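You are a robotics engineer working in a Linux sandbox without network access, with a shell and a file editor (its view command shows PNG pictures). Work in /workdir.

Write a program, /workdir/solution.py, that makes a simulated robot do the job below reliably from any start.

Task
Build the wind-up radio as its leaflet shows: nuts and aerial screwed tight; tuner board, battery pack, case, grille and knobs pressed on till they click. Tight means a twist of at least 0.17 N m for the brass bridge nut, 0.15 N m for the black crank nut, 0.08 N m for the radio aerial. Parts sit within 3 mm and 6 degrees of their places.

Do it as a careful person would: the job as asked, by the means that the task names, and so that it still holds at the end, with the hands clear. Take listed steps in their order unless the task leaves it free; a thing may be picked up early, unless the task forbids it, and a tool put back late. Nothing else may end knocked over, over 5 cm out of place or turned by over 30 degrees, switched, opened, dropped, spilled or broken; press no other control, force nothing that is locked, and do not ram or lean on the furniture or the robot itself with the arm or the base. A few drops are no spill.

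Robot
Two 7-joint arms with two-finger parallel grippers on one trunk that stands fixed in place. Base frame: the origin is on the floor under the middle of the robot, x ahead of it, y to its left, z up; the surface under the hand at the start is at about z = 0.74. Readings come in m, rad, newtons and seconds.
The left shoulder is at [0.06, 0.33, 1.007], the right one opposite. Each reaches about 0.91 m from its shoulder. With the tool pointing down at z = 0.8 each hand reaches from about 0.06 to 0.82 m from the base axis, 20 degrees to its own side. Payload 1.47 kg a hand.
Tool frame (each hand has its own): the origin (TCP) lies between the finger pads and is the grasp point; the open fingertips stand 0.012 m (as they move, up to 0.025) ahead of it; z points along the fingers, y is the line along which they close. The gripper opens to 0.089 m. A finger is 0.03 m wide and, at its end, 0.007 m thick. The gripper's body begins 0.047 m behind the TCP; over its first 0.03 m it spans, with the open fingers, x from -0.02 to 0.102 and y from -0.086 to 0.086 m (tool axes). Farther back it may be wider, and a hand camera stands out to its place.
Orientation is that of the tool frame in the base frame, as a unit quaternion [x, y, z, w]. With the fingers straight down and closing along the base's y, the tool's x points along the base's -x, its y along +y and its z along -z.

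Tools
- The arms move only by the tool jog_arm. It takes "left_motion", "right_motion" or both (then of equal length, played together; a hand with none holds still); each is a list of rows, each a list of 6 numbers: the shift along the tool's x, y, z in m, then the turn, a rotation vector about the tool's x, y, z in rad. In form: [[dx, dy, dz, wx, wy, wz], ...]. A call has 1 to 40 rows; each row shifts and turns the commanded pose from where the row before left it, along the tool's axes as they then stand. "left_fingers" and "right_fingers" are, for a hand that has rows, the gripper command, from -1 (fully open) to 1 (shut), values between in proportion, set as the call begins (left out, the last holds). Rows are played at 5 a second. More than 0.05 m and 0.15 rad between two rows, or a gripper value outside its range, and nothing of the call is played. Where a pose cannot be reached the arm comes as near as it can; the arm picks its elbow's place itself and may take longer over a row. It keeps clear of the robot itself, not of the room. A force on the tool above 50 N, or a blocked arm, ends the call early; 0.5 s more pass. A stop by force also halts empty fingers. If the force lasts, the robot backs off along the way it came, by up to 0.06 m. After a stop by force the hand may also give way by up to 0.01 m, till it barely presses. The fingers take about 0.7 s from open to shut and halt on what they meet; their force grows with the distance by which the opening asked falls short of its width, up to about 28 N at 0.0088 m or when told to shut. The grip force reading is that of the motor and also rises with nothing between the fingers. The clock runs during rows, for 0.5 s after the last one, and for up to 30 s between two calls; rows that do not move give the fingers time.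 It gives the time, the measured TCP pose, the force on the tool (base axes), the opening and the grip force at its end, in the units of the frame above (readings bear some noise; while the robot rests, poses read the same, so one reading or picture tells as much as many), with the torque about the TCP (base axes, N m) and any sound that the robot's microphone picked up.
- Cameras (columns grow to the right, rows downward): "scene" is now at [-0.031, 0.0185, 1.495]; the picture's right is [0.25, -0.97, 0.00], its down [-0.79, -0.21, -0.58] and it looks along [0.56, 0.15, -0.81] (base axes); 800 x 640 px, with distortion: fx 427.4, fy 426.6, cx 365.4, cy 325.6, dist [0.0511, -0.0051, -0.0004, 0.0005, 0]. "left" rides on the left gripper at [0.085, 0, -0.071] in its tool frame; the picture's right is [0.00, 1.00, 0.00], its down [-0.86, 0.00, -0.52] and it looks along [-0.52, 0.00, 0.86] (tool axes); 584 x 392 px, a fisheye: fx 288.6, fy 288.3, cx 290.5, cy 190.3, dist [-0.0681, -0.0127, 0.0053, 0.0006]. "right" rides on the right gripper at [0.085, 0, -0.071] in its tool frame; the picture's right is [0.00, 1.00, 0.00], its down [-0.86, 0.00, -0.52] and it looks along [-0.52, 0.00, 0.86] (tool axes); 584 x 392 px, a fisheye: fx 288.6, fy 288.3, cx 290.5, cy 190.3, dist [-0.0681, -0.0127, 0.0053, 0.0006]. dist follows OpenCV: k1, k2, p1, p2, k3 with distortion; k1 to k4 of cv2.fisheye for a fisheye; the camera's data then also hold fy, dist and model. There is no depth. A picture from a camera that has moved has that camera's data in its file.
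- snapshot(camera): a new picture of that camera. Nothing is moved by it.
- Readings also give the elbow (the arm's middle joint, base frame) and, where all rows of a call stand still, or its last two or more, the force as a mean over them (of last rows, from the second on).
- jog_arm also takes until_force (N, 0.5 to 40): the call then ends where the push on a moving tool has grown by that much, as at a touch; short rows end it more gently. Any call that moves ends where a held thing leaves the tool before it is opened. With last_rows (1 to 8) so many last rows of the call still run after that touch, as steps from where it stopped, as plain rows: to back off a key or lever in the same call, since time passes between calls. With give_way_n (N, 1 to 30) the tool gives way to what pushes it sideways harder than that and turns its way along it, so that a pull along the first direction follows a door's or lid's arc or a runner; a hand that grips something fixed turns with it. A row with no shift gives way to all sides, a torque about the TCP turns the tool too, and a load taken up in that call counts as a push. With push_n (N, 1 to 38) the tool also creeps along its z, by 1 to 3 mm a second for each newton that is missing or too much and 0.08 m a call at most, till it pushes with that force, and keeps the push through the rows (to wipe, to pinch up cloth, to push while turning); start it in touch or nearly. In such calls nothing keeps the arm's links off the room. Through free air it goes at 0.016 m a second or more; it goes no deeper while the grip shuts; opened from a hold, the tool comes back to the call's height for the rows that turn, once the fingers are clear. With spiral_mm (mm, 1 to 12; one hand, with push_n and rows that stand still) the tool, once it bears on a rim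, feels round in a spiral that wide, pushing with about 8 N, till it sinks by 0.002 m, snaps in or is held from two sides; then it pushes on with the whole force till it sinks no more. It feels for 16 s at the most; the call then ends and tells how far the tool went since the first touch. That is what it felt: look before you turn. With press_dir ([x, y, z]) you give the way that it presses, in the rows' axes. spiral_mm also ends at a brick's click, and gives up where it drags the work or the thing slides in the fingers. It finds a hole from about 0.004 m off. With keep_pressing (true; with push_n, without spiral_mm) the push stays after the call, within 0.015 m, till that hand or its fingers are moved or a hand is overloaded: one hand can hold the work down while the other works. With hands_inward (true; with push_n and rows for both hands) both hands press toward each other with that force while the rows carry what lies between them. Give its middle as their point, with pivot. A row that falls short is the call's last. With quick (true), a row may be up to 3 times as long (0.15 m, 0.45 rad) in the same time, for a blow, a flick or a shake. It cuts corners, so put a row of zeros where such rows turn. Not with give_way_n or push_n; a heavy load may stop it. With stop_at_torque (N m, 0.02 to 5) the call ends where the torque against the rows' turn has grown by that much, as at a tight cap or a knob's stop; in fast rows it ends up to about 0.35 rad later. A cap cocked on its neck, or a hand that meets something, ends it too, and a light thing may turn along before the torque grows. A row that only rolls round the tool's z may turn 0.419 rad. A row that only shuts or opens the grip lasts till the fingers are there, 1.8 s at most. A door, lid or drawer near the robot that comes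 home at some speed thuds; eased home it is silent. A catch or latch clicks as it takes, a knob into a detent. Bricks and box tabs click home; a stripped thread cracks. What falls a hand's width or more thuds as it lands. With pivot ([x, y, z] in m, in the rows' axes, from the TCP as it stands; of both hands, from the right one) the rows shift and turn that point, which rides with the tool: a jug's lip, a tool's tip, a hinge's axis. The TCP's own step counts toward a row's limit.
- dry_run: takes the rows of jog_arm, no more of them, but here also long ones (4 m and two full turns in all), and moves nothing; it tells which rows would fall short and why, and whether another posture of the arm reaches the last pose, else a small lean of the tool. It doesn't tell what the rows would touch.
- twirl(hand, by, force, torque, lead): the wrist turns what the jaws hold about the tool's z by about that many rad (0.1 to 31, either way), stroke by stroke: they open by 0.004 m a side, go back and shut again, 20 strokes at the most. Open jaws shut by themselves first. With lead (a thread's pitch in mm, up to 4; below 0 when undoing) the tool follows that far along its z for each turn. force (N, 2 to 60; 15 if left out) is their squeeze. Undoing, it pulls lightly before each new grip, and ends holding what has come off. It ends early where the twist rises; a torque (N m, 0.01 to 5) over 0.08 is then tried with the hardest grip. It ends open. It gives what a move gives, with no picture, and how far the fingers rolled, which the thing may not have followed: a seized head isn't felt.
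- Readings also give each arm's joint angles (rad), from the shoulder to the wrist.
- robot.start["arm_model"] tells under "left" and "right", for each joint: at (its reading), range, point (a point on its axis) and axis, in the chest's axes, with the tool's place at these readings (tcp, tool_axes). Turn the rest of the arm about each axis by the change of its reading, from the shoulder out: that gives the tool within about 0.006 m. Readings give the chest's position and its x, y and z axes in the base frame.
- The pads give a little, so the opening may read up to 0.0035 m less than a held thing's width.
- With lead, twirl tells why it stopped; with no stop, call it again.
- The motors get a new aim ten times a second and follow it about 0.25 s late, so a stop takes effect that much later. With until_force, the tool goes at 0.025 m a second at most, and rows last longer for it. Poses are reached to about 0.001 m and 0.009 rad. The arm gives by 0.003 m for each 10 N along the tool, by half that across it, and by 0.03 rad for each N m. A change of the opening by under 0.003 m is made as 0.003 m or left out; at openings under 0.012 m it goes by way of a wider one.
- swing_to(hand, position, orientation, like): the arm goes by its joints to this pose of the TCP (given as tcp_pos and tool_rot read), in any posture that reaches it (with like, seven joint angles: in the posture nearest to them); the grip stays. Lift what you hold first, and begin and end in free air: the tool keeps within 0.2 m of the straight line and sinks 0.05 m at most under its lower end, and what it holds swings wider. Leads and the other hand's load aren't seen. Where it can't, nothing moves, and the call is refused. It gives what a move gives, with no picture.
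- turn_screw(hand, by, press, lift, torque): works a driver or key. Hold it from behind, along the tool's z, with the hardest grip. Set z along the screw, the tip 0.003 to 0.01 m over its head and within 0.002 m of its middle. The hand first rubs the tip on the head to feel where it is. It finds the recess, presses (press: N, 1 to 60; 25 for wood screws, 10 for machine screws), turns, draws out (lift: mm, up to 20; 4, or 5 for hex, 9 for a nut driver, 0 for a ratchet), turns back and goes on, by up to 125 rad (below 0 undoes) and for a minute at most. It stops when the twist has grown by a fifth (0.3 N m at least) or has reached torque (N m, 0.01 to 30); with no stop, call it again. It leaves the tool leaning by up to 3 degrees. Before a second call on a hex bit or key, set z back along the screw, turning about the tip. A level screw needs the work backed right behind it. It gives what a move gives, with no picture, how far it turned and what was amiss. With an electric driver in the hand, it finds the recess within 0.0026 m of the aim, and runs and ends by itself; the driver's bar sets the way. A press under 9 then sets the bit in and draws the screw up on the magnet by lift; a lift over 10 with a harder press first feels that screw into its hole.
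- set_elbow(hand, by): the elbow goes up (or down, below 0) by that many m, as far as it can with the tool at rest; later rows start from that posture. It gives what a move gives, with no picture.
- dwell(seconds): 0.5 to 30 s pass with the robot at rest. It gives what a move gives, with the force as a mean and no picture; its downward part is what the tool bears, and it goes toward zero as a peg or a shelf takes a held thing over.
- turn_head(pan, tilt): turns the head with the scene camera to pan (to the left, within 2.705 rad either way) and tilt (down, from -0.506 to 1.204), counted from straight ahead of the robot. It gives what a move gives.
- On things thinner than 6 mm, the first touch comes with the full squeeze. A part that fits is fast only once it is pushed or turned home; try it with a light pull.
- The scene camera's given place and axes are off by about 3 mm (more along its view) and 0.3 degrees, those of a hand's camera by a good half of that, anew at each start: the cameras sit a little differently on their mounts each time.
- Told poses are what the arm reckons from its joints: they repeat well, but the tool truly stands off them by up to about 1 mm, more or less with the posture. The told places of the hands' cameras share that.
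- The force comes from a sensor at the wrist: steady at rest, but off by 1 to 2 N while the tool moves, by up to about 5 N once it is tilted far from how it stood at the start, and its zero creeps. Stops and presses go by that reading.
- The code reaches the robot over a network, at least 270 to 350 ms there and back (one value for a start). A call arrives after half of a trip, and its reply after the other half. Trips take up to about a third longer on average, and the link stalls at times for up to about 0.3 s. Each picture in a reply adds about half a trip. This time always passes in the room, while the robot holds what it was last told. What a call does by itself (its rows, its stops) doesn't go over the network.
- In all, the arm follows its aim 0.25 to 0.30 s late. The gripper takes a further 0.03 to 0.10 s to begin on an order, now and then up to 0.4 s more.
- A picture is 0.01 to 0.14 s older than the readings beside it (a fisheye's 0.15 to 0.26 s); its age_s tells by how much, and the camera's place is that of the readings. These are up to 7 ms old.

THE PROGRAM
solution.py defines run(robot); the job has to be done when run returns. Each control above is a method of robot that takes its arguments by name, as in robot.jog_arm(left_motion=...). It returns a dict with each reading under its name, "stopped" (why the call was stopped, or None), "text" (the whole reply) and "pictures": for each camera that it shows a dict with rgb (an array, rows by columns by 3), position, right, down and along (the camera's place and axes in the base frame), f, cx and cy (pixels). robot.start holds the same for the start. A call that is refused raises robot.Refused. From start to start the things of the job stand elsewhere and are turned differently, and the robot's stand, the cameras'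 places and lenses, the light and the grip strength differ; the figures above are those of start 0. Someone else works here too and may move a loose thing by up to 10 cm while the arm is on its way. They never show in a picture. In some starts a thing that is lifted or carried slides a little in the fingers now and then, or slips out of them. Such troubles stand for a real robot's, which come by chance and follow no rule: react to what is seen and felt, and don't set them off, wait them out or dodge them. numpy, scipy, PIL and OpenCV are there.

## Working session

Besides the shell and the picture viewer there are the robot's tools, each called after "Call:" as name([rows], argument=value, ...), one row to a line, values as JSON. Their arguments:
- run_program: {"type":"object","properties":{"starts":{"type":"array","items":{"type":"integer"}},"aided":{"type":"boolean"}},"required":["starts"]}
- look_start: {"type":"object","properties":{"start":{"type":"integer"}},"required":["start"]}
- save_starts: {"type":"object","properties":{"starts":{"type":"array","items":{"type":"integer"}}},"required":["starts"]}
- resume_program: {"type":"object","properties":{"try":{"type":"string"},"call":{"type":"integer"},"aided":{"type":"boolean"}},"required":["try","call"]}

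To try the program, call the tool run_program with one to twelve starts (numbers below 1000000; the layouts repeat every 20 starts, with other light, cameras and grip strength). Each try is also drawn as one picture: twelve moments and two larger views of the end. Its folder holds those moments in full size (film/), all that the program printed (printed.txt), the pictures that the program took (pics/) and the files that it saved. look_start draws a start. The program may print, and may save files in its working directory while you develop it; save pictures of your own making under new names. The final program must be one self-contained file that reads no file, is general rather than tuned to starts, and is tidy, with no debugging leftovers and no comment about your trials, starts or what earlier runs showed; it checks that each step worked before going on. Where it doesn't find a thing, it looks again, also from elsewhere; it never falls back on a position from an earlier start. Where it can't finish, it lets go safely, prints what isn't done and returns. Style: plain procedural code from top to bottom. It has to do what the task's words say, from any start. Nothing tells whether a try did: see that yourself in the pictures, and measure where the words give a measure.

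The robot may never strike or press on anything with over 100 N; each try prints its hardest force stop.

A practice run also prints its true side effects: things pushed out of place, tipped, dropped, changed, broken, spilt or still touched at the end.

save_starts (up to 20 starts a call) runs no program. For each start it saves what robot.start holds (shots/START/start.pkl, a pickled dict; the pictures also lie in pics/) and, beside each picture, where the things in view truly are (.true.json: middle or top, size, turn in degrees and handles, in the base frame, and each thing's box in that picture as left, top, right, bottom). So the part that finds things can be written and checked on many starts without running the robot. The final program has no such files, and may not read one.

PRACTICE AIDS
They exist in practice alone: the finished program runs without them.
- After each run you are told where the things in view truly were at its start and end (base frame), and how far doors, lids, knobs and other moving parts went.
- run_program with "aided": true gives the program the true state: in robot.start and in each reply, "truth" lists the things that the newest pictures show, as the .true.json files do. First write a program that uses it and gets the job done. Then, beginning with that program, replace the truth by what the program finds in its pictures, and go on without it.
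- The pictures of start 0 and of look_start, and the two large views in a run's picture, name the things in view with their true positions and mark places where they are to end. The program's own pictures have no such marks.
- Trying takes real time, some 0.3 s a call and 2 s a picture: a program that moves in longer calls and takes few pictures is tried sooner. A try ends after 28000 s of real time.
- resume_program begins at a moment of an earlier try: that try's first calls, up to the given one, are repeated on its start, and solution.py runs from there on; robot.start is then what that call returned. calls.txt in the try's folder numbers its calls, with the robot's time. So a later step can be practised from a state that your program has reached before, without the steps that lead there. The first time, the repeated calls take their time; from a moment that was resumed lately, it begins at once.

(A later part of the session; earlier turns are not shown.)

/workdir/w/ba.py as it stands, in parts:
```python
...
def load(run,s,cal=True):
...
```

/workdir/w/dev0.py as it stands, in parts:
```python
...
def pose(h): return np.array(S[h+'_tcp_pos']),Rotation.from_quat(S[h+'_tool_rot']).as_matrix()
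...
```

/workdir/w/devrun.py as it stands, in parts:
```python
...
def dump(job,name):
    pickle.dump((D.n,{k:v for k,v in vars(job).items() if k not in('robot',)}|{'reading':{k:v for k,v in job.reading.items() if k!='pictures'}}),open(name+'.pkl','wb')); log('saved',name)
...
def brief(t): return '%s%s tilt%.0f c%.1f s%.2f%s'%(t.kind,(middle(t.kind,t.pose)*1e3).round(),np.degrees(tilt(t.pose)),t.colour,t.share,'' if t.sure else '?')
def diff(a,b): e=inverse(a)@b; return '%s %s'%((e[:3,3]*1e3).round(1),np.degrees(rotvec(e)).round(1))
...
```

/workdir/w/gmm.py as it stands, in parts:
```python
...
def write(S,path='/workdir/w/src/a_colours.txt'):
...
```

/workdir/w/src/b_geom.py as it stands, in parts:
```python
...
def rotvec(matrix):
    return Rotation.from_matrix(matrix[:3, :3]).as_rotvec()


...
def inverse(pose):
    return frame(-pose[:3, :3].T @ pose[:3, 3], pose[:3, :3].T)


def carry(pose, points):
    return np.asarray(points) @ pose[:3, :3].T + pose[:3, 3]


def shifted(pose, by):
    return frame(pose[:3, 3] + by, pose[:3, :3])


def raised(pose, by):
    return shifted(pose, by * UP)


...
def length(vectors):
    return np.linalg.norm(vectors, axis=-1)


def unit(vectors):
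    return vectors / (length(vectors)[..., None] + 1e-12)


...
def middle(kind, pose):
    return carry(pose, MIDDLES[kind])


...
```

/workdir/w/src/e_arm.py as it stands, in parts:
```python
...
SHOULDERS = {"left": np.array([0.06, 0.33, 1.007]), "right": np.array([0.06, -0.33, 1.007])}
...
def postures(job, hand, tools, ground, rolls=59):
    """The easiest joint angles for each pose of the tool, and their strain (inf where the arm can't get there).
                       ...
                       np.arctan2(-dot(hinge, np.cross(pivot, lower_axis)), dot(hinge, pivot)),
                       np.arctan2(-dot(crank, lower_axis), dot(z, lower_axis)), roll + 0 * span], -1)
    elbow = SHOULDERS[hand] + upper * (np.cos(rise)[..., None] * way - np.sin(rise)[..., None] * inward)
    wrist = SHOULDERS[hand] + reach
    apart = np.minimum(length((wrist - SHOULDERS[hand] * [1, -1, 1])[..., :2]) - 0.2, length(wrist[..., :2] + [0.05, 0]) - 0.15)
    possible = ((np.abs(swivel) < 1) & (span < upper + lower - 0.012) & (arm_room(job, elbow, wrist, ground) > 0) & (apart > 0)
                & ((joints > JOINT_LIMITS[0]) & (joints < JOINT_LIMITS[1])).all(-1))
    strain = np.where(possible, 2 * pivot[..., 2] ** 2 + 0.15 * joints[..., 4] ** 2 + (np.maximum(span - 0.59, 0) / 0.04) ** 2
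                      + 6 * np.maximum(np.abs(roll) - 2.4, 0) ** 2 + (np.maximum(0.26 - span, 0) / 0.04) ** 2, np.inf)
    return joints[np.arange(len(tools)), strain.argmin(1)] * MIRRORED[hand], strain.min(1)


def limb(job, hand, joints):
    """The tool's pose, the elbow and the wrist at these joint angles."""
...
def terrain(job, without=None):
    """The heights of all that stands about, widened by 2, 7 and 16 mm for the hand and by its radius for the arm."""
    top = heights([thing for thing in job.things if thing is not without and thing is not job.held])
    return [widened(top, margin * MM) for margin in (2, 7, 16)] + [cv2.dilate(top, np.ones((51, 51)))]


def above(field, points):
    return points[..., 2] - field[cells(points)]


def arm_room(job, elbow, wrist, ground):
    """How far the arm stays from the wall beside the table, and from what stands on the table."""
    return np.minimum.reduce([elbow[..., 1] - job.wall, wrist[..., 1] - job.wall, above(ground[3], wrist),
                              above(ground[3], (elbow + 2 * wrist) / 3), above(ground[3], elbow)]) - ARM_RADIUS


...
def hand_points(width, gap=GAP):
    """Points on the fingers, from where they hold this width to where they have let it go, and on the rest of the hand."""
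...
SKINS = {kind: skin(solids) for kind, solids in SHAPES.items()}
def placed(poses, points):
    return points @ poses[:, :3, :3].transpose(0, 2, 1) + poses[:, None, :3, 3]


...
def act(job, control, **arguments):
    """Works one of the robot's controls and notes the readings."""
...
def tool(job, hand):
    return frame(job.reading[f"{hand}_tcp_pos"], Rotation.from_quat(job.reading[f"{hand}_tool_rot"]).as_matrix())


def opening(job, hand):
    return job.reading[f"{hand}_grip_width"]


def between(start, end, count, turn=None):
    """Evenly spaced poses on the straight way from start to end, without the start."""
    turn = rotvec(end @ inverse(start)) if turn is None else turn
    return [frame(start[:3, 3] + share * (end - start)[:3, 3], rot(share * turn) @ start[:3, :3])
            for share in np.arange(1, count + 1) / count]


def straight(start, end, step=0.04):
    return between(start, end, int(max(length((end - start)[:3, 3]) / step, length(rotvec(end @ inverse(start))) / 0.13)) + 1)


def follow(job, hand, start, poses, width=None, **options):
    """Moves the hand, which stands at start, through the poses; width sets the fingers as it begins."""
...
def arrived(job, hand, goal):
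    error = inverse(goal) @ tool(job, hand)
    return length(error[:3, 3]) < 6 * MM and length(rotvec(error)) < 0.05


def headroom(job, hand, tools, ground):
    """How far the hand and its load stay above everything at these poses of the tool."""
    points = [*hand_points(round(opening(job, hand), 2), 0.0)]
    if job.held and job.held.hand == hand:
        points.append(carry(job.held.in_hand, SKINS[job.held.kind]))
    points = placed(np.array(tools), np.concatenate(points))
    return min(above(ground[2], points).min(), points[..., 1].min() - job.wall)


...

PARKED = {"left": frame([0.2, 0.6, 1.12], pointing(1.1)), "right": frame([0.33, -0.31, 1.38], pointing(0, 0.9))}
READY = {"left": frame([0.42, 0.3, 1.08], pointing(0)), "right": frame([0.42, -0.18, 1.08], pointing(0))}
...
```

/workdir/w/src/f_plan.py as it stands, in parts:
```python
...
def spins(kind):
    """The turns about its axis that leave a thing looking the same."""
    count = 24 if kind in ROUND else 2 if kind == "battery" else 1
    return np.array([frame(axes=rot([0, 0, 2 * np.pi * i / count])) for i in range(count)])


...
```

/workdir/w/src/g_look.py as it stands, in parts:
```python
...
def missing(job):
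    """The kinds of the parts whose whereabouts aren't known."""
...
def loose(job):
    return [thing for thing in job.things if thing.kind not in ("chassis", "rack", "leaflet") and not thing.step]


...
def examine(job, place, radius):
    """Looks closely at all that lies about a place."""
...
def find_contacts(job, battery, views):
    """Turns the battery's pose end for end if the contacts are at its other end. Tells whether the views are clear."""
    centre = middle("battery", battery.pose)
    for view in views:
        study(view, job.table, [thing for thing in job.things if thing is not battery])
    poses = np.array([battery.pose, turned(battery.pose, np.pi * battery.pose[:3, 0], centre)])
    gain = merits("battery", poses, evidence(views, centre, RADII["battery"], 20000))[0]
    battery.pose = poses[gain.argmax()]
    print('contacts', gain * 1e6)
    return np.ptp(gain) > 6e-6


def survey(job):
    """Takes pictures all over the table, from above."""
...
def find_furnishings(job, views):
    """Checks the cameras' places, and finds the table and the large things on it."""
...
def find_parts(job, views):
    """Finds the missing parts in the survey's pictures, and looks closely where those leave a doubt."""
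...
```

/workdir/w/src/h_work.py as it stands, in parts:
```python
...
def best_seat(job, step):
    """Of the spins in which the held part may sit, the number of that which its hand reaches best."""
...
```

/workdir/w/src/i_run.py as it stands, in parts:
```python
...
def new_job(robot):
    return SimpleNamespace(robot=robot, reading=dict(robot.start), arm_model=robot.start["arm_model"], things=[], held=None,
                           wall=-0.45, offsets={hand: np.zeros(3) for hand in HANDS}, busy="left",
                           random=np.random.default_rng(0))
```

View /workdir/w/a.png

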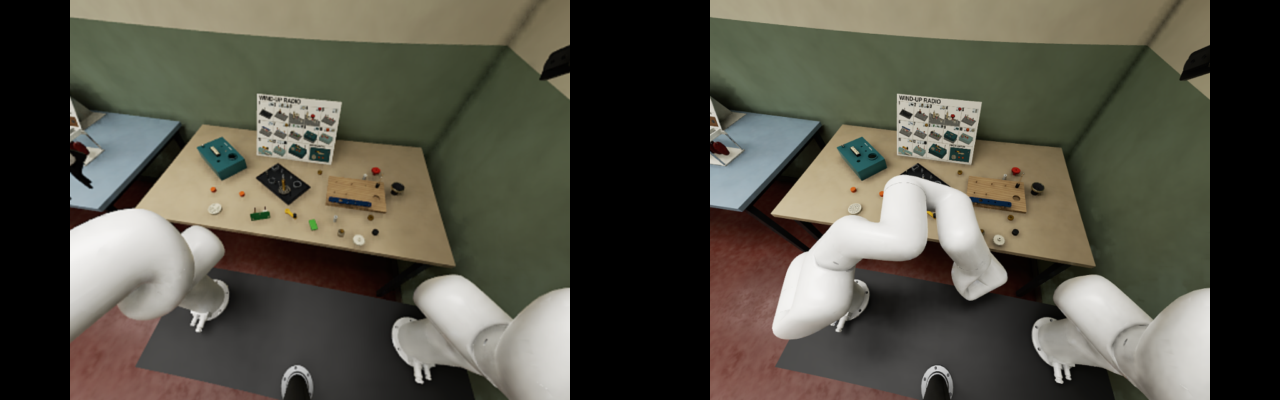

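```bash
cd /workdir/w; python3 -c "
from PIL import Image
ims=[Image.open(f'../runs/011_start12/film/{n}.png').crop((280,180,400,260)).resize((720,480),Image.BICUBIC) for n in ('02_26s','10_194s')]
S=Image.new('RGB',(1440,480))
for i,m in enumerate(ims): S.paste(m,(720*i,0))
S.save('a.png')"
cat > t20.py <<'E'
from lib import *
n,d=pickle.load(open('../runs/011_start12/h9.pkl','rb')); job=SimpleNamespace(**d)
q=np.array(job.reading['left_joint angles']); print('joints',q, 'elbow',job.reading['left_elbow'])
g=terrain(job); here=tool(job,'left')
print('pred',postures(job,'left',here[None],g,233), limb(job,'left',q)[1:])
qp=postures(job,'left',PARKED['left'][None],g,233)[0][0]; print('parked',qp)
for a in np.linspace(qp,q,16): T,e,w=limb(job,'left',a); print(T[:3,3],T[:3,2],e,w)
st=STEPS[9]; t=job.held
place=st.place@spins(st.kind)[best_seat(job,st)]
goal=raised(job.chassis.pose@place,st.entry+.025)@inverse(t.in_hand); print(goal, postures(job,'left',goal[None],g,233))
turn=rotvec(goal@inverse(here))
for tn in (turn,turn-2*np.pi*unit(turn)):
    way=between(raised(here,.06),goal,14,tn); J,s=postures(job,'left',np.array(way),g); print(np.c_[J,s,np.array(way)[:,2,2]])
E
python3 t20.py
```

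```text
joints [ 1.22  0.84  0.12  1.98  1.8  -1.16 -0.22] elbow [0.141, 0.09, 1.1632]
pred (array([[ 1.25,  0.84,  0.09,  1.97,  1.82, -1.14, -0.22]]), array([0.51])) (array([0.14, 0.09, 1.16]), array([ 0.16, -0.09,  0.86]))
parked [-1.11 -0.57  0.01  2.12  0.01  1.59 -0.  ]
[0.2  0.6  1.12] [-0. -0. -1.] [0.01 0.23 1.28] [0.17 0.53 1.37]
[0.3  0.6  1.11] [ 0.15  0.01 -0.99] [0.01 0.26 1.29] [0.22 0.54 1.35]
[0.39 0.58 1.1 ] [ 0.3  -0.02 -0.95] [0.02 0.29 1.3 ] [0.27 0.53 1.32]
[0.48 0.55 1.1 ] [ 0.42 -0.07 -0.9 ] [0.04 0.31 1.3 ] [0.32 0.51 1.3 ]
[0.55 0.49 1.09] [ 0.52 -0.13 -0.84] [0.06 0.33 1.3 ] [0.37 0.48 1.27]
[0.61 0.43 1.07] [ 0.6  -0.19 -0.78] [0.08 0.34 1.3 ] [0.42 0.43 1.24]
[0.66 0.37 1.06] [ 0.65 -0.24 -0.72] [0.11 0.34 1.3 ] [0.45 0.38 1.21]
[0.68 0.3  1.03] [ 0.68 -0.26 -0.68] [0.14 0.33 1.29] [0.47 0.31 1.17]
[0.7  0.24 1.  ] [ 0.71 -0.26 -0.66] [0.16 0.31 1.29] [0.48 0.25 1.14]
[0.69 0.17 0.97] [ 0.72 -0.23 -0.65] [0.18 0.29 1.27] [0.47 0.18 1.1 ]
[0.67 0.12 0.93] [ 0.73 -0.19 -0.66] [0.2  0.26 1.26] [0.45 0.11 1.06]
[0.63 0.07 0.89] [ 0.73 -0.11 -0.67] [0.2  0.22 1.25] [0.41 0.05 1.02]
[0.58 0.04 0.85] [ 0.74 -0.02 -0.68] [0.2  0.19 1.23] [ 0.36 -0.01  0.98]
[0.52 0.02 0.82] [ 0.75  0.08 -0.66] [0.19 0.15 1.21] [ 0.3  -0.05  0.94]
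[0.45 0.01 0.8 ] [ 0.77  0.19 -0.61] [0.17 0.12 1.19] [ 0.23 -0.08  0.9 ]
[0.39 0.01 0.8 ] [ 0.8   0.29 -0.53] [0.14 0.09 1.16] [ 0.16 -0.09  0.86]
[[-0.49 -0.82  0.29  0.69]
 [-0.71  0.57  0.41  0.24]
 [-0.5   0.   -0.86  0.84]
 [ 0.    0.    0.    1.  ]] (array([[ 0.36,  0.61, -0.11,  1.67, -0.63,  0.79, -1.48]]), array([0.07]))
[[ 1.55  0.17 -0.5   2.42 -1.33  0.89  2.4   0.28 -0.56]
 [ 0.98  0.12 -0.04  2.45 -1.46  0.84  2.2   0.32 -0.6 ]
 [ 2.09  0.34 -1.33  2.47 -1.32  0.41  1.9   0.47 -0.65]
 [ 1.01  0.44  0.01  2.24  1.68 -0.75 -1.2   0.43 -0.69]
 [ 1.8   0.32 -1.27  2.43 -1.27  0.21  1.3   0.43 -0.74]
 [ 1.19  0.18 -0.72  2.38 -1.32  0.31  1.    0.29 -0.78]
 [ 0.81  0.19 -0.39  2.34 -1.18  0.31  0.6   0.22 -0.82]
 [ 0.93  0.25 -0.56  2.3  -0.86  0.27  0.1   0.14 -0.85]
 [ 0.81  0.29 -0.47  2.23 -0.67  0.33 -0.3   0.1  -0.87]
 [ 0.65  0.33 -0.33  2.13 -0.6   0.42 -0.6   0.08 -0.89]
 [ 0.41  0.38 -0.11  2.01 -0.65  0.54 -0.8   0.07 -0.9 ]
 [ 0.51  0.46 -0.24  1.91 -0.53  0.6  -1.1   0.06 -0.89]
 [ 0.44  0.53 -0.19  1.79 -0.56  0.7  -1.3   0.06 -0.88]
 [ 0.41  0.61 -0.18  1.67 -0.58  0.77 -1.5   0.07 -0.86]]
[[ 0.93  0.77  0.38  1.97  1.73 -1.37 -0.1   0.59 -0.49]
 [ 1.25  0.78 -0.06  1.88  1.95 -1.18 -0.    0.58 -0.46]
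 [ 1.08  0.83  0.06  1.81  1.91 -1.27  0.2   0.55 -0.45]
 [ 0.84  0.89  0.28  1.74  1.81 -1.41  0.4   0.58 -0.45]
 [ 0.91  0.91  0.1   1.62  1.94 -1.33  0.5   0.58 -0.47]
 [ 0.6   0.46  0.26  2.04 -1.24  1.32 -2.5   0.32 -0.49]
 [ 0.89  0.48 -0.15  1.99 -1.07  1.16 -2.4   0.18 -0.53]
 [ 0.99  0.52 -0.35  1.94 -0.93  1.07 -2.3   0.19 -0.58]
 [ 0.65  0.52 -0.04  1.87 -1.    1.14 -2.1   0.15 -0.63]
 [ 0.7   0.54 -0.19  1.83 -0.87  1.04 -2.    0.13 -0.68]
 [ 0.71  0.57 -0.28  1.78 -0.75  0.96 -1.9   0.13 -0.74]
 [ 0.42  0.57 -0.02  1.73 -0.82  0.97 -1.7   0.1  -0.79]
 [ 0.43  0.59 -0.11  1.7  -0.7   0.87 -1.6   0.08 -0.83]
 [ 0.41  0.61 -0.18  1.67 -0.58  0.77 -1.5   0.07 -0.86]]
```

View /workdir/w/a.png

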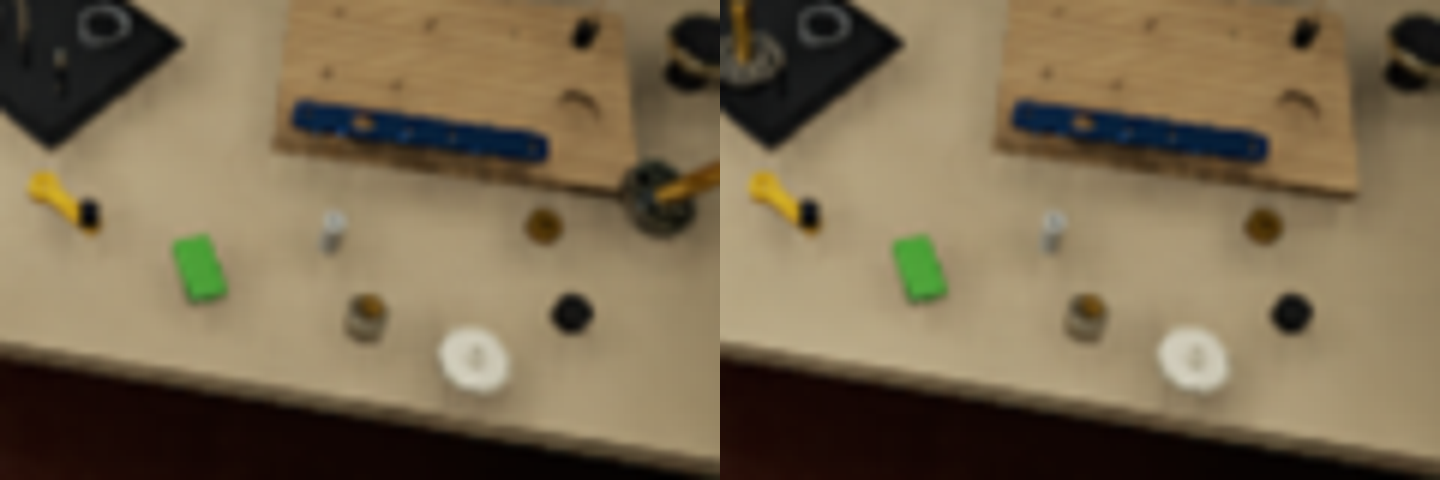

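```bash
cd /workdir/w; python3 - <<'E'
import re
s=open('src/e_arm.py').read()
a=s.index('def headroom('); b=s.index('PARKED = ')
s=s[:a]+'''def outline(job, hand, tools):
    """Points on the hand and its load at these poses of the tool."""
    points = [*hand_points(round(opening(job, hand), 2), 0.0)]
    if job.held and job.held.hand == hand:
        points.append(carry(job.held.in_hand, SKINS[job.held.kind]))
    return placed(np.array(tools), np.concatenate(points))


def headroom(job, hand, tools, ground):
    """How far the hand and its load stay above everything at these poses of the tool."""
    points = outline(job, hand, tools)
    return min(above(ground[2], points).min(), points[..., 1].min() - job.wall)


def glide(job, hand, goal, ground):
    """Takes the hand up, straight across as low as is clear, and down to the goal. Tells whether the arm can."""
    here = tool(job, hand)
    turn = rotvec(goal @ inverse(here))
    for turn in (turn, turn - 2 * np.pi * unit(turn)):
        count = int(max(length((goal - here)[:3, 3]) / 0.04, length(turn) / 0.13)) + 1
        for height in min(here[2, 3], goal[2, 3]) + np.arange(0, 0.3, 0.015):
            start, end = (raised(pose, max(height - pose[2, 3], 0)) for pose in (here, goal))
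            way = [start, *between(start, end, count, turn)]
            if headroom(job, hand, way, ground) > 0.012:
                break
        else:
            continue
        joints, strain = postures(job, hand, np.array(way), ground)
        leaps = np.abs(np.diff([job.reading[f"{hand}_joint angles"], *joints], axis=0))[:, [4, 6]]
        if np.isfinite(strain).all() and leaps.max() < 1.5 and max(pose[2, 2] for pose in way) < -0.3:
            follow(job, hand, here, straight(here, start) + way + [end] + straight(end, goal))
            return arrived(job, hand, goal)
    return False


def perch(job, hand, pose, extra):
    """The pose raised till the hand may sink in a swing and still pass over the parts, and drawn in to be in reach."""
    tallest = max([carry(thing.pose, HULLS[thing.kind])[:, 2].max() for thing in job.things if thing.kind != "leaflet"] + [TABLE])
    rise = max(tallest + 0.06 - outline(job, hand, [pose])[..., 2].min(), 0) + extra
    inward = (SHOULDERS[hand] - pose[:3, 3]) * [1, 1, 0]
    return shifted(pose, rise * UP + unit(inward) * np.clip(length(inward) - 0.62, 0, rise / 2))


def legs(tools):
    """The numbers of the poses at which a swing through these poses is broken, so that each leg is nearly straight."""
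    places, ends = tools[:, :3, 3], [0]
    for last in range(2, len(places)):
        leg = places[ends[-1]:last + 1]
        stray = length(leg[:, None] - np.linspace(leg[0], leg[-1], 20)).min(1).max()
        if stray > 0.16 or leg[:, 2].min() < leg[[0, -1], 2].min() - 0.035:
            ends.append(last - 1)
    return ends[1:] + [len(places) - 1]


def swing(job, hand, goal, ground):
    """Takes the hand up till the way is clear, by its joints over the goal, and down to it."""
    here, joints = tool(job, hand), np.array(job.reading[f"{hand}_joint angles"])
    least = min(arm_room(job, *limb(job, hand, joints)[1:], ground), 0) - 5 * MM
    for extra in np.arange(0, 0.25, 0.04):
        start, end = (perch(job, hand, pose, extra * (pose[2, 3] < 1.1)) for pose in (here, goal))
        (standing, lifted, last), strain = postures(job, hand, np.array([here, start, end]), ground, 233)
        first = joints + (lifted - standing) * (np.isfinite(strain[:2]).all() and np.abs(lifted - standing).max() < 1)
        way = np.linspace(first, last, 21)
        tools, elbows, wrists = map(np.array, zip(*(limb(job, hand, angles) for angles in way)))
        if np.isfinite(strain[2]) and headroom(job, hand, tools, ground) > 0.04 and arm_room(job, elbows, wrists, ground).min() > least:
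            break
    else:
        return False
    if not arrived(job, hand, start):
        follow(job, hand, here, straight(here, raised(here, (start - here)[2, 3] / 2)) + straight(raised(here, (start - here)[2, 3] / 2), start))
    tools[-1] = end
    try:
        for number in legs(tools):
            act(job, "swing_to", hand=hand, position=tools[number, :3, 3].tolist(),
                orientation=Rotation.from_matrix(tools[number, :3, :3]).as_quat().tolist(), like=way[number].tolist())
            if job.reading["stopped"]:
                return False
    except job.robot.Refused:
        return False
    return arrived(job, hand, goal) or arrived(job, hand, end) and glide(job, hand, goal, ground)


'''+s[b:]
s=s.replace('''+ 6 * np.maximum(np.abs(roll) - 2.4, 0) ** 2 + (np.maximum(0.26 - span, 0) / 0.04) ** 2, np.inf)''','''+ 6 * np.maximum(np.abs(roll) - 2.4, 0) ** 2 + (np.maximum(0.26 - span, 0) / 0.04) ** 2
                      + 2 * np.clip(-joints[..., 5], 0, 0.5), np.inf)''')
open('src/e_arm.py','w').write(s)
s=open('src/g_look.py').read().replace("    print('contacts', gain * 1e6)\n","")
open('src/g_look.py','w').write(s)
E
cat > exp.py <<'E'
def experiment(robot):
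    import resource
    job=new_job(robot)
    for rows in ([[0,0,.1,0,0,0]],[[0,0,0,0,0,1.0]]*7,[[-.2,0,0,0,0,0]]*4):
        r=robot.r.dry_run(left_motion=rows); log({k:v for k,v in r.items() if k!='pictures'})
    views=survey(job); find_furnishings(job,views); log(job.offsets,job.wall,*map(brief,job.things)); find_parts(job,views); del views
    for t in loose(job):
        if any(t is o for o in job.things) and not t.sure: examine(job,middle(t.kind,t.pose),.05)
    log(*[brief(t)+';' for t in job.things]); say('missing',missing(job),'unsure',[t.kind for t in loose(job) if not t.sure],'rss',resource.getrusage(0).ru_maxrss//1000)
    dump(job,'end')
E
```

```text
(no output)
```

Call:
run_program(starts=[3,5,7,9,11,14,17,19])

```text
start 3: the program ran to its end; ended at 310 s after 145 calls; force stops 0; side effects: none; picture: runs/012_start3/film.png
truly, at the start (base frame, m): radio chassis middle [0.65, 0.162, 0.796], turned 88.0 degrees; spring drum middle [0.591, -0.329, 0.78], turned -39.0 degrees; cream gear middle [0.445, -0.127, 0.757], turned -83.0 degrees; red gear middle [0.726, -0.009, 0.757], turned 161.0 degrees; small dynamo middle [0.734, -0.104, 0.756], turned 167.0 degrees; white spacer middle [0.404, 0.07, 0.757], turned 10.0 degrees; white spacer middle [0.418, -0.051, 0.757], turned 35.0 degrees; blue gear bridge middle [0.534, -0.125, 0.769], turned -91.0 degrees; small loudspeaker middle [0.414, -0.209, 0.764], turned 149.0 degrees; yellow crank middle [0.456, 0.017, 0.755], turned 81.0 degrees; brass bridge nut middle [0.386, -0.007, 0.747], turned 9.0 degrees; brass bridge nut middle [0.521, 0.042, 0.747], turned -55.0 degrees; tuner board middle [0.481, 0.24, 0.749], turned 6.0 degrees; green battery pack middle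 [0.501, 0.104, 0.747], turned 28.0 degrees; teal radio case middle [0.621, 0.474, 0.779], turned -170.0 degrees; speaker grille middle [0.433, 0.534, 0.747], turned 127.0 degrees
truly, at the end (base frame, m): radio chassis middle [0.65, 0.162, 0.796], turned 88.0 degrees; spring drum middle [0.591, -0.329, 0.78], turned -39.0 degrees; cream gear middle [0.445, -0.127, 0.757], turned -83.0 degrees; red gear middle [0.726, -0.009, 0.757], turned 161.0 degrees; small dynamo middle [0.734, -0.104, 0.756], turned 167.0 degrees; white spacer middle [0.404, 0.07, 0.757], turned 10.0 degrees; white spacer middle [0.418, -0.051, 0.757], turned 35.0 degrees; blue gear bridge middle [0.534, -0.125, 0.769], turned -91.0 degrees; small loudspeaker middle [0.414, -0.209, 0.764], turned 149.0 degrees; yellow crank middle [0.456, 0.017, 0.755], turned 81.0 degrees; brass bridge nut middle [0.386, -0.007, 0.747], turned 9.0 degrees; brass bridge nut middle [0.521, 0.042, 0.747], turned -55.0 degrees; tuner board middle [0.481, 0.24, 0.749], turned 6.0 degrees; green battery pack middle [0.501, 0.104, 0.747], turned 28.0 degrees; teal radio case middle [0.621, 0.474, 0.779], turned -170.0 degrees; speaker grille middle [0.433, 0.534, 0.747], turned 127.0 degrees
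missing ['dynamo'] unsure [] rss 616

start 5: the program ran to its end; ended at 224 s after 107 calls; force stops 0; side effects: none; picture: runs/012_start5/film.png
truly, at the start (base frame, m): radio chassis middle [0.554, 0.083, 0.796], turned 62.0 degrees; spring drum middle [0.713, -0.234, 0.78], turned -155.0 degrees; cream gear middle [0.454, -0.387, 0.757], turned -112.0 degrees; red gear middle [0.537, -0.433, 0.757], turned -99.0 degrees; small dynamo middle [0.56, -0.167, 0.77], turned 146.0 degrees; white spacer middle [0.397, -0.311, 0.757], turned 30.0 degrees; white spacer middle [0.399, -0.217, 0.757], turned -160.0 degrees; blue gear bridge middle [0.468, -0.227, 0.769], turned -86.0 degrees; small loudspeaker middle [0.72, -0.386, 0.764], turned -146.0 degrees; yellow crank middle [0.357, -0.044, 0.755], turned -67.0 degrees; brass bridge nut middle [0.381, 0.061, 0.747], turned -124.0 degrees; brass bridge nut middle [0.351, -0.343, 0.747], turned -74.0 degrees; tuner board middle [0.33, 0.153, 0.749], turned -165.0 degrees; green battery pack middle [0.375, 0.256, 0.747], turned 147.0 degrees; teal radio case middle [0.685, 0.424, 0.779], turned -178.0 degrees; speaker grille middle [0.492, 0.358, 0.747], turned -29.0 degrees
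truly, at the end (base frame, m): radio chassis middle [0.554, 0.083, 0.796], turned 62.0 degrees; spring drum middle [0.713, -0.234, 0.78], turned -155.0 degrees; cream gear middle [0.454, -0.387, 0.757], turned -112.0 degrees; red gear middle [0.537, -0.433, 0.757], turned -99.0 degrees; small dynamo middle [0.56, -0.167, 0.77], turned 146.0 degrees; white spacer middle [0.397, -0.311, 0.757], turned 30.0 degrees; white spacer middle [0.399, -0.217, 0.757], turned -160.0 degrees; blue gear bridge middle [0.468, -0.227, 0.769], turned -86.0 degrees; small loudspeaker middle [0.72, -0.386, 0.764], turned -146.0 degrees; yellow crank middle [0.357, -0.044, 0.755], turned -67.0 degrees; brass bridge nut middle [0.381, 0.061, 0.747], turned -124.0 degrees; brass bridge nut middle [0.351, -0.343, 0.747], turned -74.0 degrees; tuner board middle [0.33, 0.153, 0.749], turned -165.0 degrees; green battery pack middle [0.375, 0.256, 0.747], turned 147.0 degrees; teal radio case middle [0.685, 0.424, 0.779], turned -178.0 degrees; speaker grille middle [0.492, 0.358, 0.747], turned -29.0 degrees
missing ['dynamo'] unsure [] rss 613

start 7: the program ran to its end; ended at 266 s after 126 calls; force stops 0; side effects: none; picture: runs/012_start7/film.png
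truly, at the start (base frame, m): radio chassis middle [0.489, 0.265, 0.796], turned -95.0 degrees; spring drum middle [0.385, 0.079, 0.78], turned -170.0 degrees; cream gear middle [0.557, -0.24, 0.757], turned 76.0 degrees; red gear middle [0.617, 0.15, 0.757], turned -18.0 degrees; small dynamo middle [0.506, -0.173, 0.77], turned -47.0 degrees; white spacer middle [0.602, 0.248, 0.757], turned -87.0 degrees; white spacer middle [0.506, -0.095, 0.771], turned -175.0 degrees; blue gear bridge middle [0.461, -0.056, 0.769], turned -95.0 degrees; small loudspeaker middle [0.35, -0.168, 0.764], turned 26.0 degrees; yellow crank middle [0.342, -0.032, 0.755], turned -143.0 degrees; brass bridge nut middle [0.253, 0.1, 0.747], turned -30.0 degrees; brass bridge nut middle [0.361, 0.337, 0.747], turned 56.0 degrees; tuner board middle [0.272, 0.23, 0.749], turned -142.0 degrees; green battery pack middle [0.58, 0.091, 0.747], turned 174.0 degrees; teal radio case middle [0.623, 0.59, 0.779], turned -76.0 degrees; speaker grille middle [0.321, 0.583, 0.747], turned -7.0 degrees
truly, at the end (base frame, m): radio chassis middle [0.489, 0.265, 0.796], turned -95.0 degrees; spring drum middle [0.385, 0.079, 0.78], turned -170.0 degrees; cream gear middle [0.557, -0.24, 0.757], turned 76.0 degrees; red gear middle [0.617, 0.15, 0.757], turned -18.0 degrees; small dynamo middle [0.506, -0.173, 0.77], turned -47.0 degrees; white spacer middle [0.602, 0.248, 0.757], turned -87.0 degrees; white spacer middle [0.506, -0.095, 0.771], turned -175.0 degrees; blue gear bridge middle [0.461, -0.056, 0.769], turned -95.0 degrees; small loudspeaker middle [0.35, -0.168, 0.764], turned 26.0 degrees; yellow crank middle [0.342, -0.032, 0.755], turned -143.0 degrees; brass bridge nut middle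 [0.253, 0.1, 0.747], turned -30.0 degrees; brass bridge nut middle [0.361, 0.337, 0.747], turned 56.0 degrees; tuner board middle [0.272, 0.23, 0.749], turned -142.0 degrees; green battery pack middle [0.58, 0.091, 0.747], turned 174.0 degrees; teal radio case middle [0.623, 0.59, 0.779], turned -76.0 degrees; speaker grille middle [0.321, 0.583, 0.747], turned -7.0 degrees
missing ['dynamo'] unsure [] rss 614

start 9: the program ran to its end; ended at 129 s after 58 calls; force stops 0; side effects: none; picture: runs/012_start9/film.png
truly, at the start (base frame, m): radio chassis middle [0.446, 0.121, 0.796], turned -90.0 degrees; spring drum middle [0.595, -0.029, 0.78], turned -115.0 degrees; cream gear middle [0.621, 0.072, 0.757], turned -2.0 degrees; red gear middle [0.307, -0.166, 0.757], turned 157.0 degrees; small dynamo middle [0.661, -0.289, 0.756], turned 173.0 degrees; white spacer middle [0.554, 0.168, 0.757], turned -27.0 degrees; white spacer middle [0.29, 0.075, 0.757], turned -57.0 degrees; blue gear bridge middle [0.442, -0.176, 0.769], turned -90.0 degrees; small loudspeaker middle [0.689, -0.203, 0.764], turned -38.0 degrees; yellow crank middle [0.289, -0.295, 0.755], turned -46.0 degrees; brass bridge nut middle [0.373, -0.276, 0.747], turned -11.0 degrees; brass bridge nut middle [0.327, -0.061, 0.747], turned 96.0 degrees; tuner board middle [0.351, 0.309, 0.749], turned 82.0 degrees; green battery pack middle [0.315, 0.129, 0.747], turned -92.0 degrees; teal radio case middle [0.534, 0.387, 0.779], turned -92.0 degrees; speaker grille middle [0.298, 0.442, 0.747], turned 104.0 degrees
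truly, at the end (base frame, m): radio chassis middle [0.446, 0.121, 0.796], turned -90.0 degrees; spring drum middle [0.595, -0.029, 0.78], turned -115.0 degrees; cream gear middle [0.621, 0.072, 0.757], turned -2.0 degrees; red gear middle [0.307, -0.166, 0.757], turned 157.0 degrees; small dynamo middle [0.661, -0.289, 0.756], turned 173.0 degrees; white spacer middle [0.554, 0.168, 0.757], turned -27.0 degrees; white spacer middle [0.29, 0.075, 0.757], turned -57.0 degrees; blue gear bridge middle [0.442, -0.176, 0.769], turned -90.0 degrees; small loudspeaker middle [0.689, -0.203, 0.764], turned -38.0 degrees; yellow crank middle [0.289, -0.295, 0.755], turned -46.0 degrees; brass bridge nut middle [0.373, -0.276, 0.747], turned -11.0 degrees; brass bridge nut middle [0.327, -0.061, 0.747], turned 96.0 degrees; tuner board middle [0.351, 0.309, 0.749], turned 82.0 degrees; green battery pack middle [0.315, 0.129, 0.747], turned -92.0 degrees; teal radio case middle [0.534, 0.387, 0.779], turned -92.0 degrees; speaker grille middle [0.298, 0.442, 0.747], turned 104.0 degrees
missing [] unsure [] rss 621

start 11: the program ran to its end; ended at 292 s after 143 calls; force stops 0; side effects: none; picture: runs/012_start11/film.png
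truly, at the start (base frame, m): radio chassis middle [0.49, 0.067, 0.796], turned 151.0 degrees; spring drum middle [0.309, -0.269, 0.78], turned -104.0 degrees; cream gear middle [0.394, -0.231, 0.757], turned -88.0 degrees; red gear middle [0.305, -0.089, 0.757], turned -65.0 degrees; small dynamo middle [0.643, -0.197, 0.754], turned -90.0 degrees; white spacer middle [0.65, -0.252, 0.757], turned -30.0 degrees; white spacer middle [0.51, -0.414, 0.757], turned -51.0 degrees; blue gear bridge middle [0.459, -0.201, 0.769], turned -91.0 degrees; small loudspeaker middle [0.631, -0.427, 0.764], turned -59.0 degrees; yellow crank middle [0.283, -0.172, 0.755], turned 98.0 degrees; brass bridge nut middle [0.301, -0.341, 0.747], turned 12.0 degrees; brass bridge nut middle [0.373, -0.239, 0.747], turned -109.0 degrees; tuner board middle [0.247, 0.024, 0.749], turned -3.0 degrees; green battery pack middle [0.301, 0.289, 0.747], turned -19.0 degrees; teal radio case middle [0.54, 0.474, 0.779], turned -111.0 degrees; speaker grille middle [0.379, 0.515, 0.747], turned -1.0 degrees
truly, at the end (base frame, m): radio chassis middle [0.49, 0.067, 0.796], turned 151.0 degrees; spring drum middle [0.309, -0.269, 0.78], turned -104.0 degrees; cream gear middle [0.394, -0.231, 0.757], turned -88.0 degrees; red gear middle [0.305, -0.089, 0.757], turned -65.0 degrees; small dynamo middle [0.643, -0.197, 0.754], turned -90.0 degrees; white spacer middle [0.65, -0.252, 0.757], turned -30.0 degrees; white spacer middle [0.51, -0.414, 0.757], turned -51.0 degrees; blue gear bridge middle [0.459, -0.201, 0.769], turned -91.0 degrees; small loudspeaker middle [0.631, -0.427, 0.764], turned -59.0 degrees; yellow crank middle [0.283, -0.172, 0.755], turned 98.0 degrees; brass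 bridge nut middle [0.301, -0.341, 0.747], turned 12.0 degrees; brass bridge nut middle [0.373, -0.239, 0.747], turned -109.0 degrees; tuner board middle [0.247, 0.024, 0.749], turned -3.0 degrees; green battery pack middle [0.301, 0.289, 0.747], turned -19.0 degrees; teal radio case middle [0.54, 0.474, 0.779], turned -111.0 degrees; speaker grille middle [0.379, 0.515, 0.747], turned -1.0 degrees
missing ['spacer', 'brass nut'] unsure [] rss 614

start 14: the program ran to its end; ended at 208 s after 102 calls; force stops 0; side effects: none; picture: runs/012_start14/film.png
truly, at the start (base frame, m): radio chassis middle [0.518, 0.129, 0.796], turned -89.0 degrees; spring drum middle [0.699, -0.126, 0.78], turned 38.0 degrees; cream gear middle [0.489, -0.307, 0.757], turned 161.0 degrees; red gear middle [0.422, -0.198, 0.757], turned -116.0 degrees; small dynamo middle [0.365, -0.135, 0.756], turned -154.0 degrees; white spacer middle [0.658, 0.035, 0.757], turned -118.0 degrees; white spacer middle [0.373, -0.088, 0.757], turned 143.0 degrees; blue gear bridge middle [0.489, -0.117, 0.769], turned -89.0 degrees; small loudspeaker middle [0.359, -0.287, 0.764], turned 110.0 degrees; yellow crank middle [0.545, 0.308, 0.755], turned -11.0 degrees; brass bridge nut middle [0.331, 0.002, 0.747], turned 177.0 degrees; brass bridge nut middle [0.339, -0.166, 0.747], turned 64.0 degrees; tuner board middle [0.371, 0.243, 0.749], turned 43.0 degrees; green battery pack middle [0.347, 0.057, 0.747], turned 142.0 degrees; teal radio case middle [0.541, 0.496, 0.779], turned 65.0 degrees; speaker grille middle [0.372, 0.397, 0.747], turned -79.0 degrees
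truly, at the end (base frame, m): radio chassis middle [0.518, 0.129, 0.796], turned -89.0 degrees; spring drum middle [0.699, -0.126, 0.78], turned 38.0 degrees; cream gear middle [0.489, -0.307, 0.757], turned 161.0 degrees; red gear middle [0.422, -0.198, 0.757], turned -116.0 degrees; small dynamo middle [0.365, -0.135, 0.756], turned -154.0 degrees; white spacer middle [0.658, 0.035, 0.757], turned -118.0 degrees; white spacer middle [0.373, -0.088, 0.757], turned 143.0 degrees; blue gear bridge middle [0.489, -0.117, 0.769], turned -89.0 degrees; small loudspeaker middle [0.359, -0.287, 0.764], turned 110.0 degrees; yellow crank middle [0.545, 0.308, 0.755], turned -11.0 degrees; brass bridge nut middle [0.331, 0.002, 0.747], turned 177.0 degrees; brass bridge nut middle [0.339, -0.166, 0.747], turned 64.0 degrees; tuner board middle [0.371, 0.243, 0.749], turned 43.0 degrees; green battery pack middle [0.347, 0.057, 0.747], turned 142.0 degrees; teal radio case middle [0.541, 0.496, 0.779], turned 65.0 degrees; speaker grille middle [0.372, 0.397, 0.747], turned -79.0 degrees
missing ['dynamo'] unsure [] rss 613

start 17: the program ran to its end; ended at 193 s after 89 calls; force stops 0; side effects: none; picture: runs/012_start17/film.png
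truly, at the start (base frame, m): radio chassis middle [0.603, 0.138, 0.796], turned -45.0 degrees; spring drum middle [0.676, -0.094, 0.794], turned 31.0 degrees; cream gear middle [0.747, -0.17, 0.757], turned -178.0 degrees; red gear middle [0.679, -0.33, 0.757], turned 129.0 degrees; small dynamo middle [0.649, -0.174, 0.77], turned -7.0 degrees; white spacer middle [0.392, -0.118, 0.757], turned -131.0 degrees; white spacer middle [0.376, 0.008, 0.757], turned 127.0 degrees; blue gear bridge middle [0.542, -0.126, 0.769], turned -90.0 degrees; small loudspeaker middle [0.418, -0.226, 0.764], turned 169.0 degrees; yellow crank middle [0.417, -0.064, 0.755], turned 154.0 degrees; brass bridge nut middle [0.405, 0.081, 0.747], turned -178.0 degrees; brass bridge nut middle [0.432, -0.005, 0.747], turned -9.0 degrees; tuner board middle [0.505, 0.359, 0.749], turned 67.0 degrees; green battery pack middle [0.413, 0.246, 0.747], turned -147.0 degrees; teal radio case middle [0.715, 0.487, 0.779], turned 84.0 degrees; speaker grille middle [0.474, 0.471, 0.747], turned -28.0 degrees
truly, at the end (base frame, m): radio chassis middle [0.603, 0.138, 0.796], turned -45.0 degrees; spring drum middle [0.676, -0.094, 0.794], turned 31.0 degrees; cream gear middle [0.747, -0.17, 0.757], turned -178.0 degrees; red gear middle [0.679, -0.33, 0.757], turned 129.0 degrees; small dynamo middle [0.649, -0.174, 0.77], turned -7.0 degrees; white spacer middle [0.392, -0.118, 0.757], turned -131.0 degrees; white spacer middle [0.376, 0.008, 0.757], turned 127.0 degrees; blue gear bridge middle [0.542, -0.126, 0.769], turned -90.0 degrees; small loudspeaker middle [0.418, -0.226, 0.764], turned 169.0 degrees; yellow crank middle [0.417, -0.064, 0.755], turned 154.0 degrees; brass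 bridge nut middle [0.405, 0.081, 0.747], turned -178.0 degrees; brass bridge nut middle [0.432, -0.005, 0.747], turned -9.0 degrees; tuner board middle [0.505, 0.359, 0.749], turned 67.0 degrees; green battery pack middle [0.413, 0.246, 0.747], turned -147.0 degrees; teal radio case middle [0.715, 0.487, 0.779], turned 84.0 degrees; speaker grille middle [0.474, 0.471, 0.747], turned -28.0 degrees
missing ['dynamo'] unsure [] rss 656

start 19: the program ran to its end; ended at 215 s after 102 calls; force stops 0; side effects: none; picture: runs/012_start19/film.png
truly, at the start (base frame, m): radio chassis middle [0.57, 0.15, 0.796], turned -90.0 degrees; spring drum middle [0.695, 0.175, 0.78], turned -154.0 degrees; cream gear middle [0.676, -0.322, 0.757], turned 179.0 degrees; red gear middle [0.458, -0.112, 0.757], turned 124.0 degrees; small dynamo middle [0.638, -0.177, 0.77], turned 150.0 degrees; white spacer middle [0.713, 0.093, 0.757], turned 18.0 degrees; white spacer middle [0.46, 0.146, 0.757], turned -10.0 degrees; blue gear bridge middle [0.542, -0.126, 0.769], turned -90.0 degrees; small loudspeaker middle [0.374, -0.152, 0.764], turned -39.0 degrees; yellow crank middle [0.424, -0.037, 0.755], turned 155.0 degrees; brass bridge nut middle [0.775, -0.106, 0.747], turned -42.0 degrees; brass bridge nut middle [0.449, 0.021, 0.747], turned -71.0 degrees; tuner board middle [0.402, 0.265, 0.749], turned 104.0 degrees; green battery pack middle [0.528, 0.424, 0.747], turned 62.0 degrees; teal radio case middle [0.686, 0.476, 0.779], turned -79.0 degrees; speaker grille middle [0.407, 0.479, 0.747], turned -103.0 degrees
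truly, at the end (base frame, m): radio chassis middle [0.57, 0.15, 0.796], turned -90.0 degrees; spring drum middle [0.695, 0.175, 0.78], turned -154.0 degrees; cream gear middle [0.676, -0.322, 0.757], turned 179.0 degrees; red gear middle [0.458, -0.112, 0.757], turned 124.0 degrees; small dynamo middle [0.638, -0.177, 0.77], turned 150.0 degrees; white spacer middle [0.713, 0.093, 0.757], turned 18.0 degrees; white spacer middle [0.46, 0.146, 0.757], turned -10.0 degrees; blue gear bridge middle [0.542, -0.126, 0.769], turned -90.0 degrees; small loudspeaker middle [0.374, -0.152, 0.764], turned -39.0 degrees; yellow crank middle [0.424, -0.037, 0.755], turned 155.0 degrees; brass bridge nut middle [0.775, -0.106, 0.747], turned -42.0 degrees; brass bridge nut middle [0.449, 0.021, 0.747], turned -71.0 degrees; tuner board middle [0.402, 0.265, 0.749], turned 104.0 degrees; green battery pack middle [0.528, 0.424, 0.747], turned 62.0 degrees; teal radio case middle [0.686, 0.476, 0.779], turned -79.0 degrees; speaker grille middle [0.407, 0.479, 0.747], turned -103.0 degrees
missing ['dynamo'] unsure [] rss 611
```

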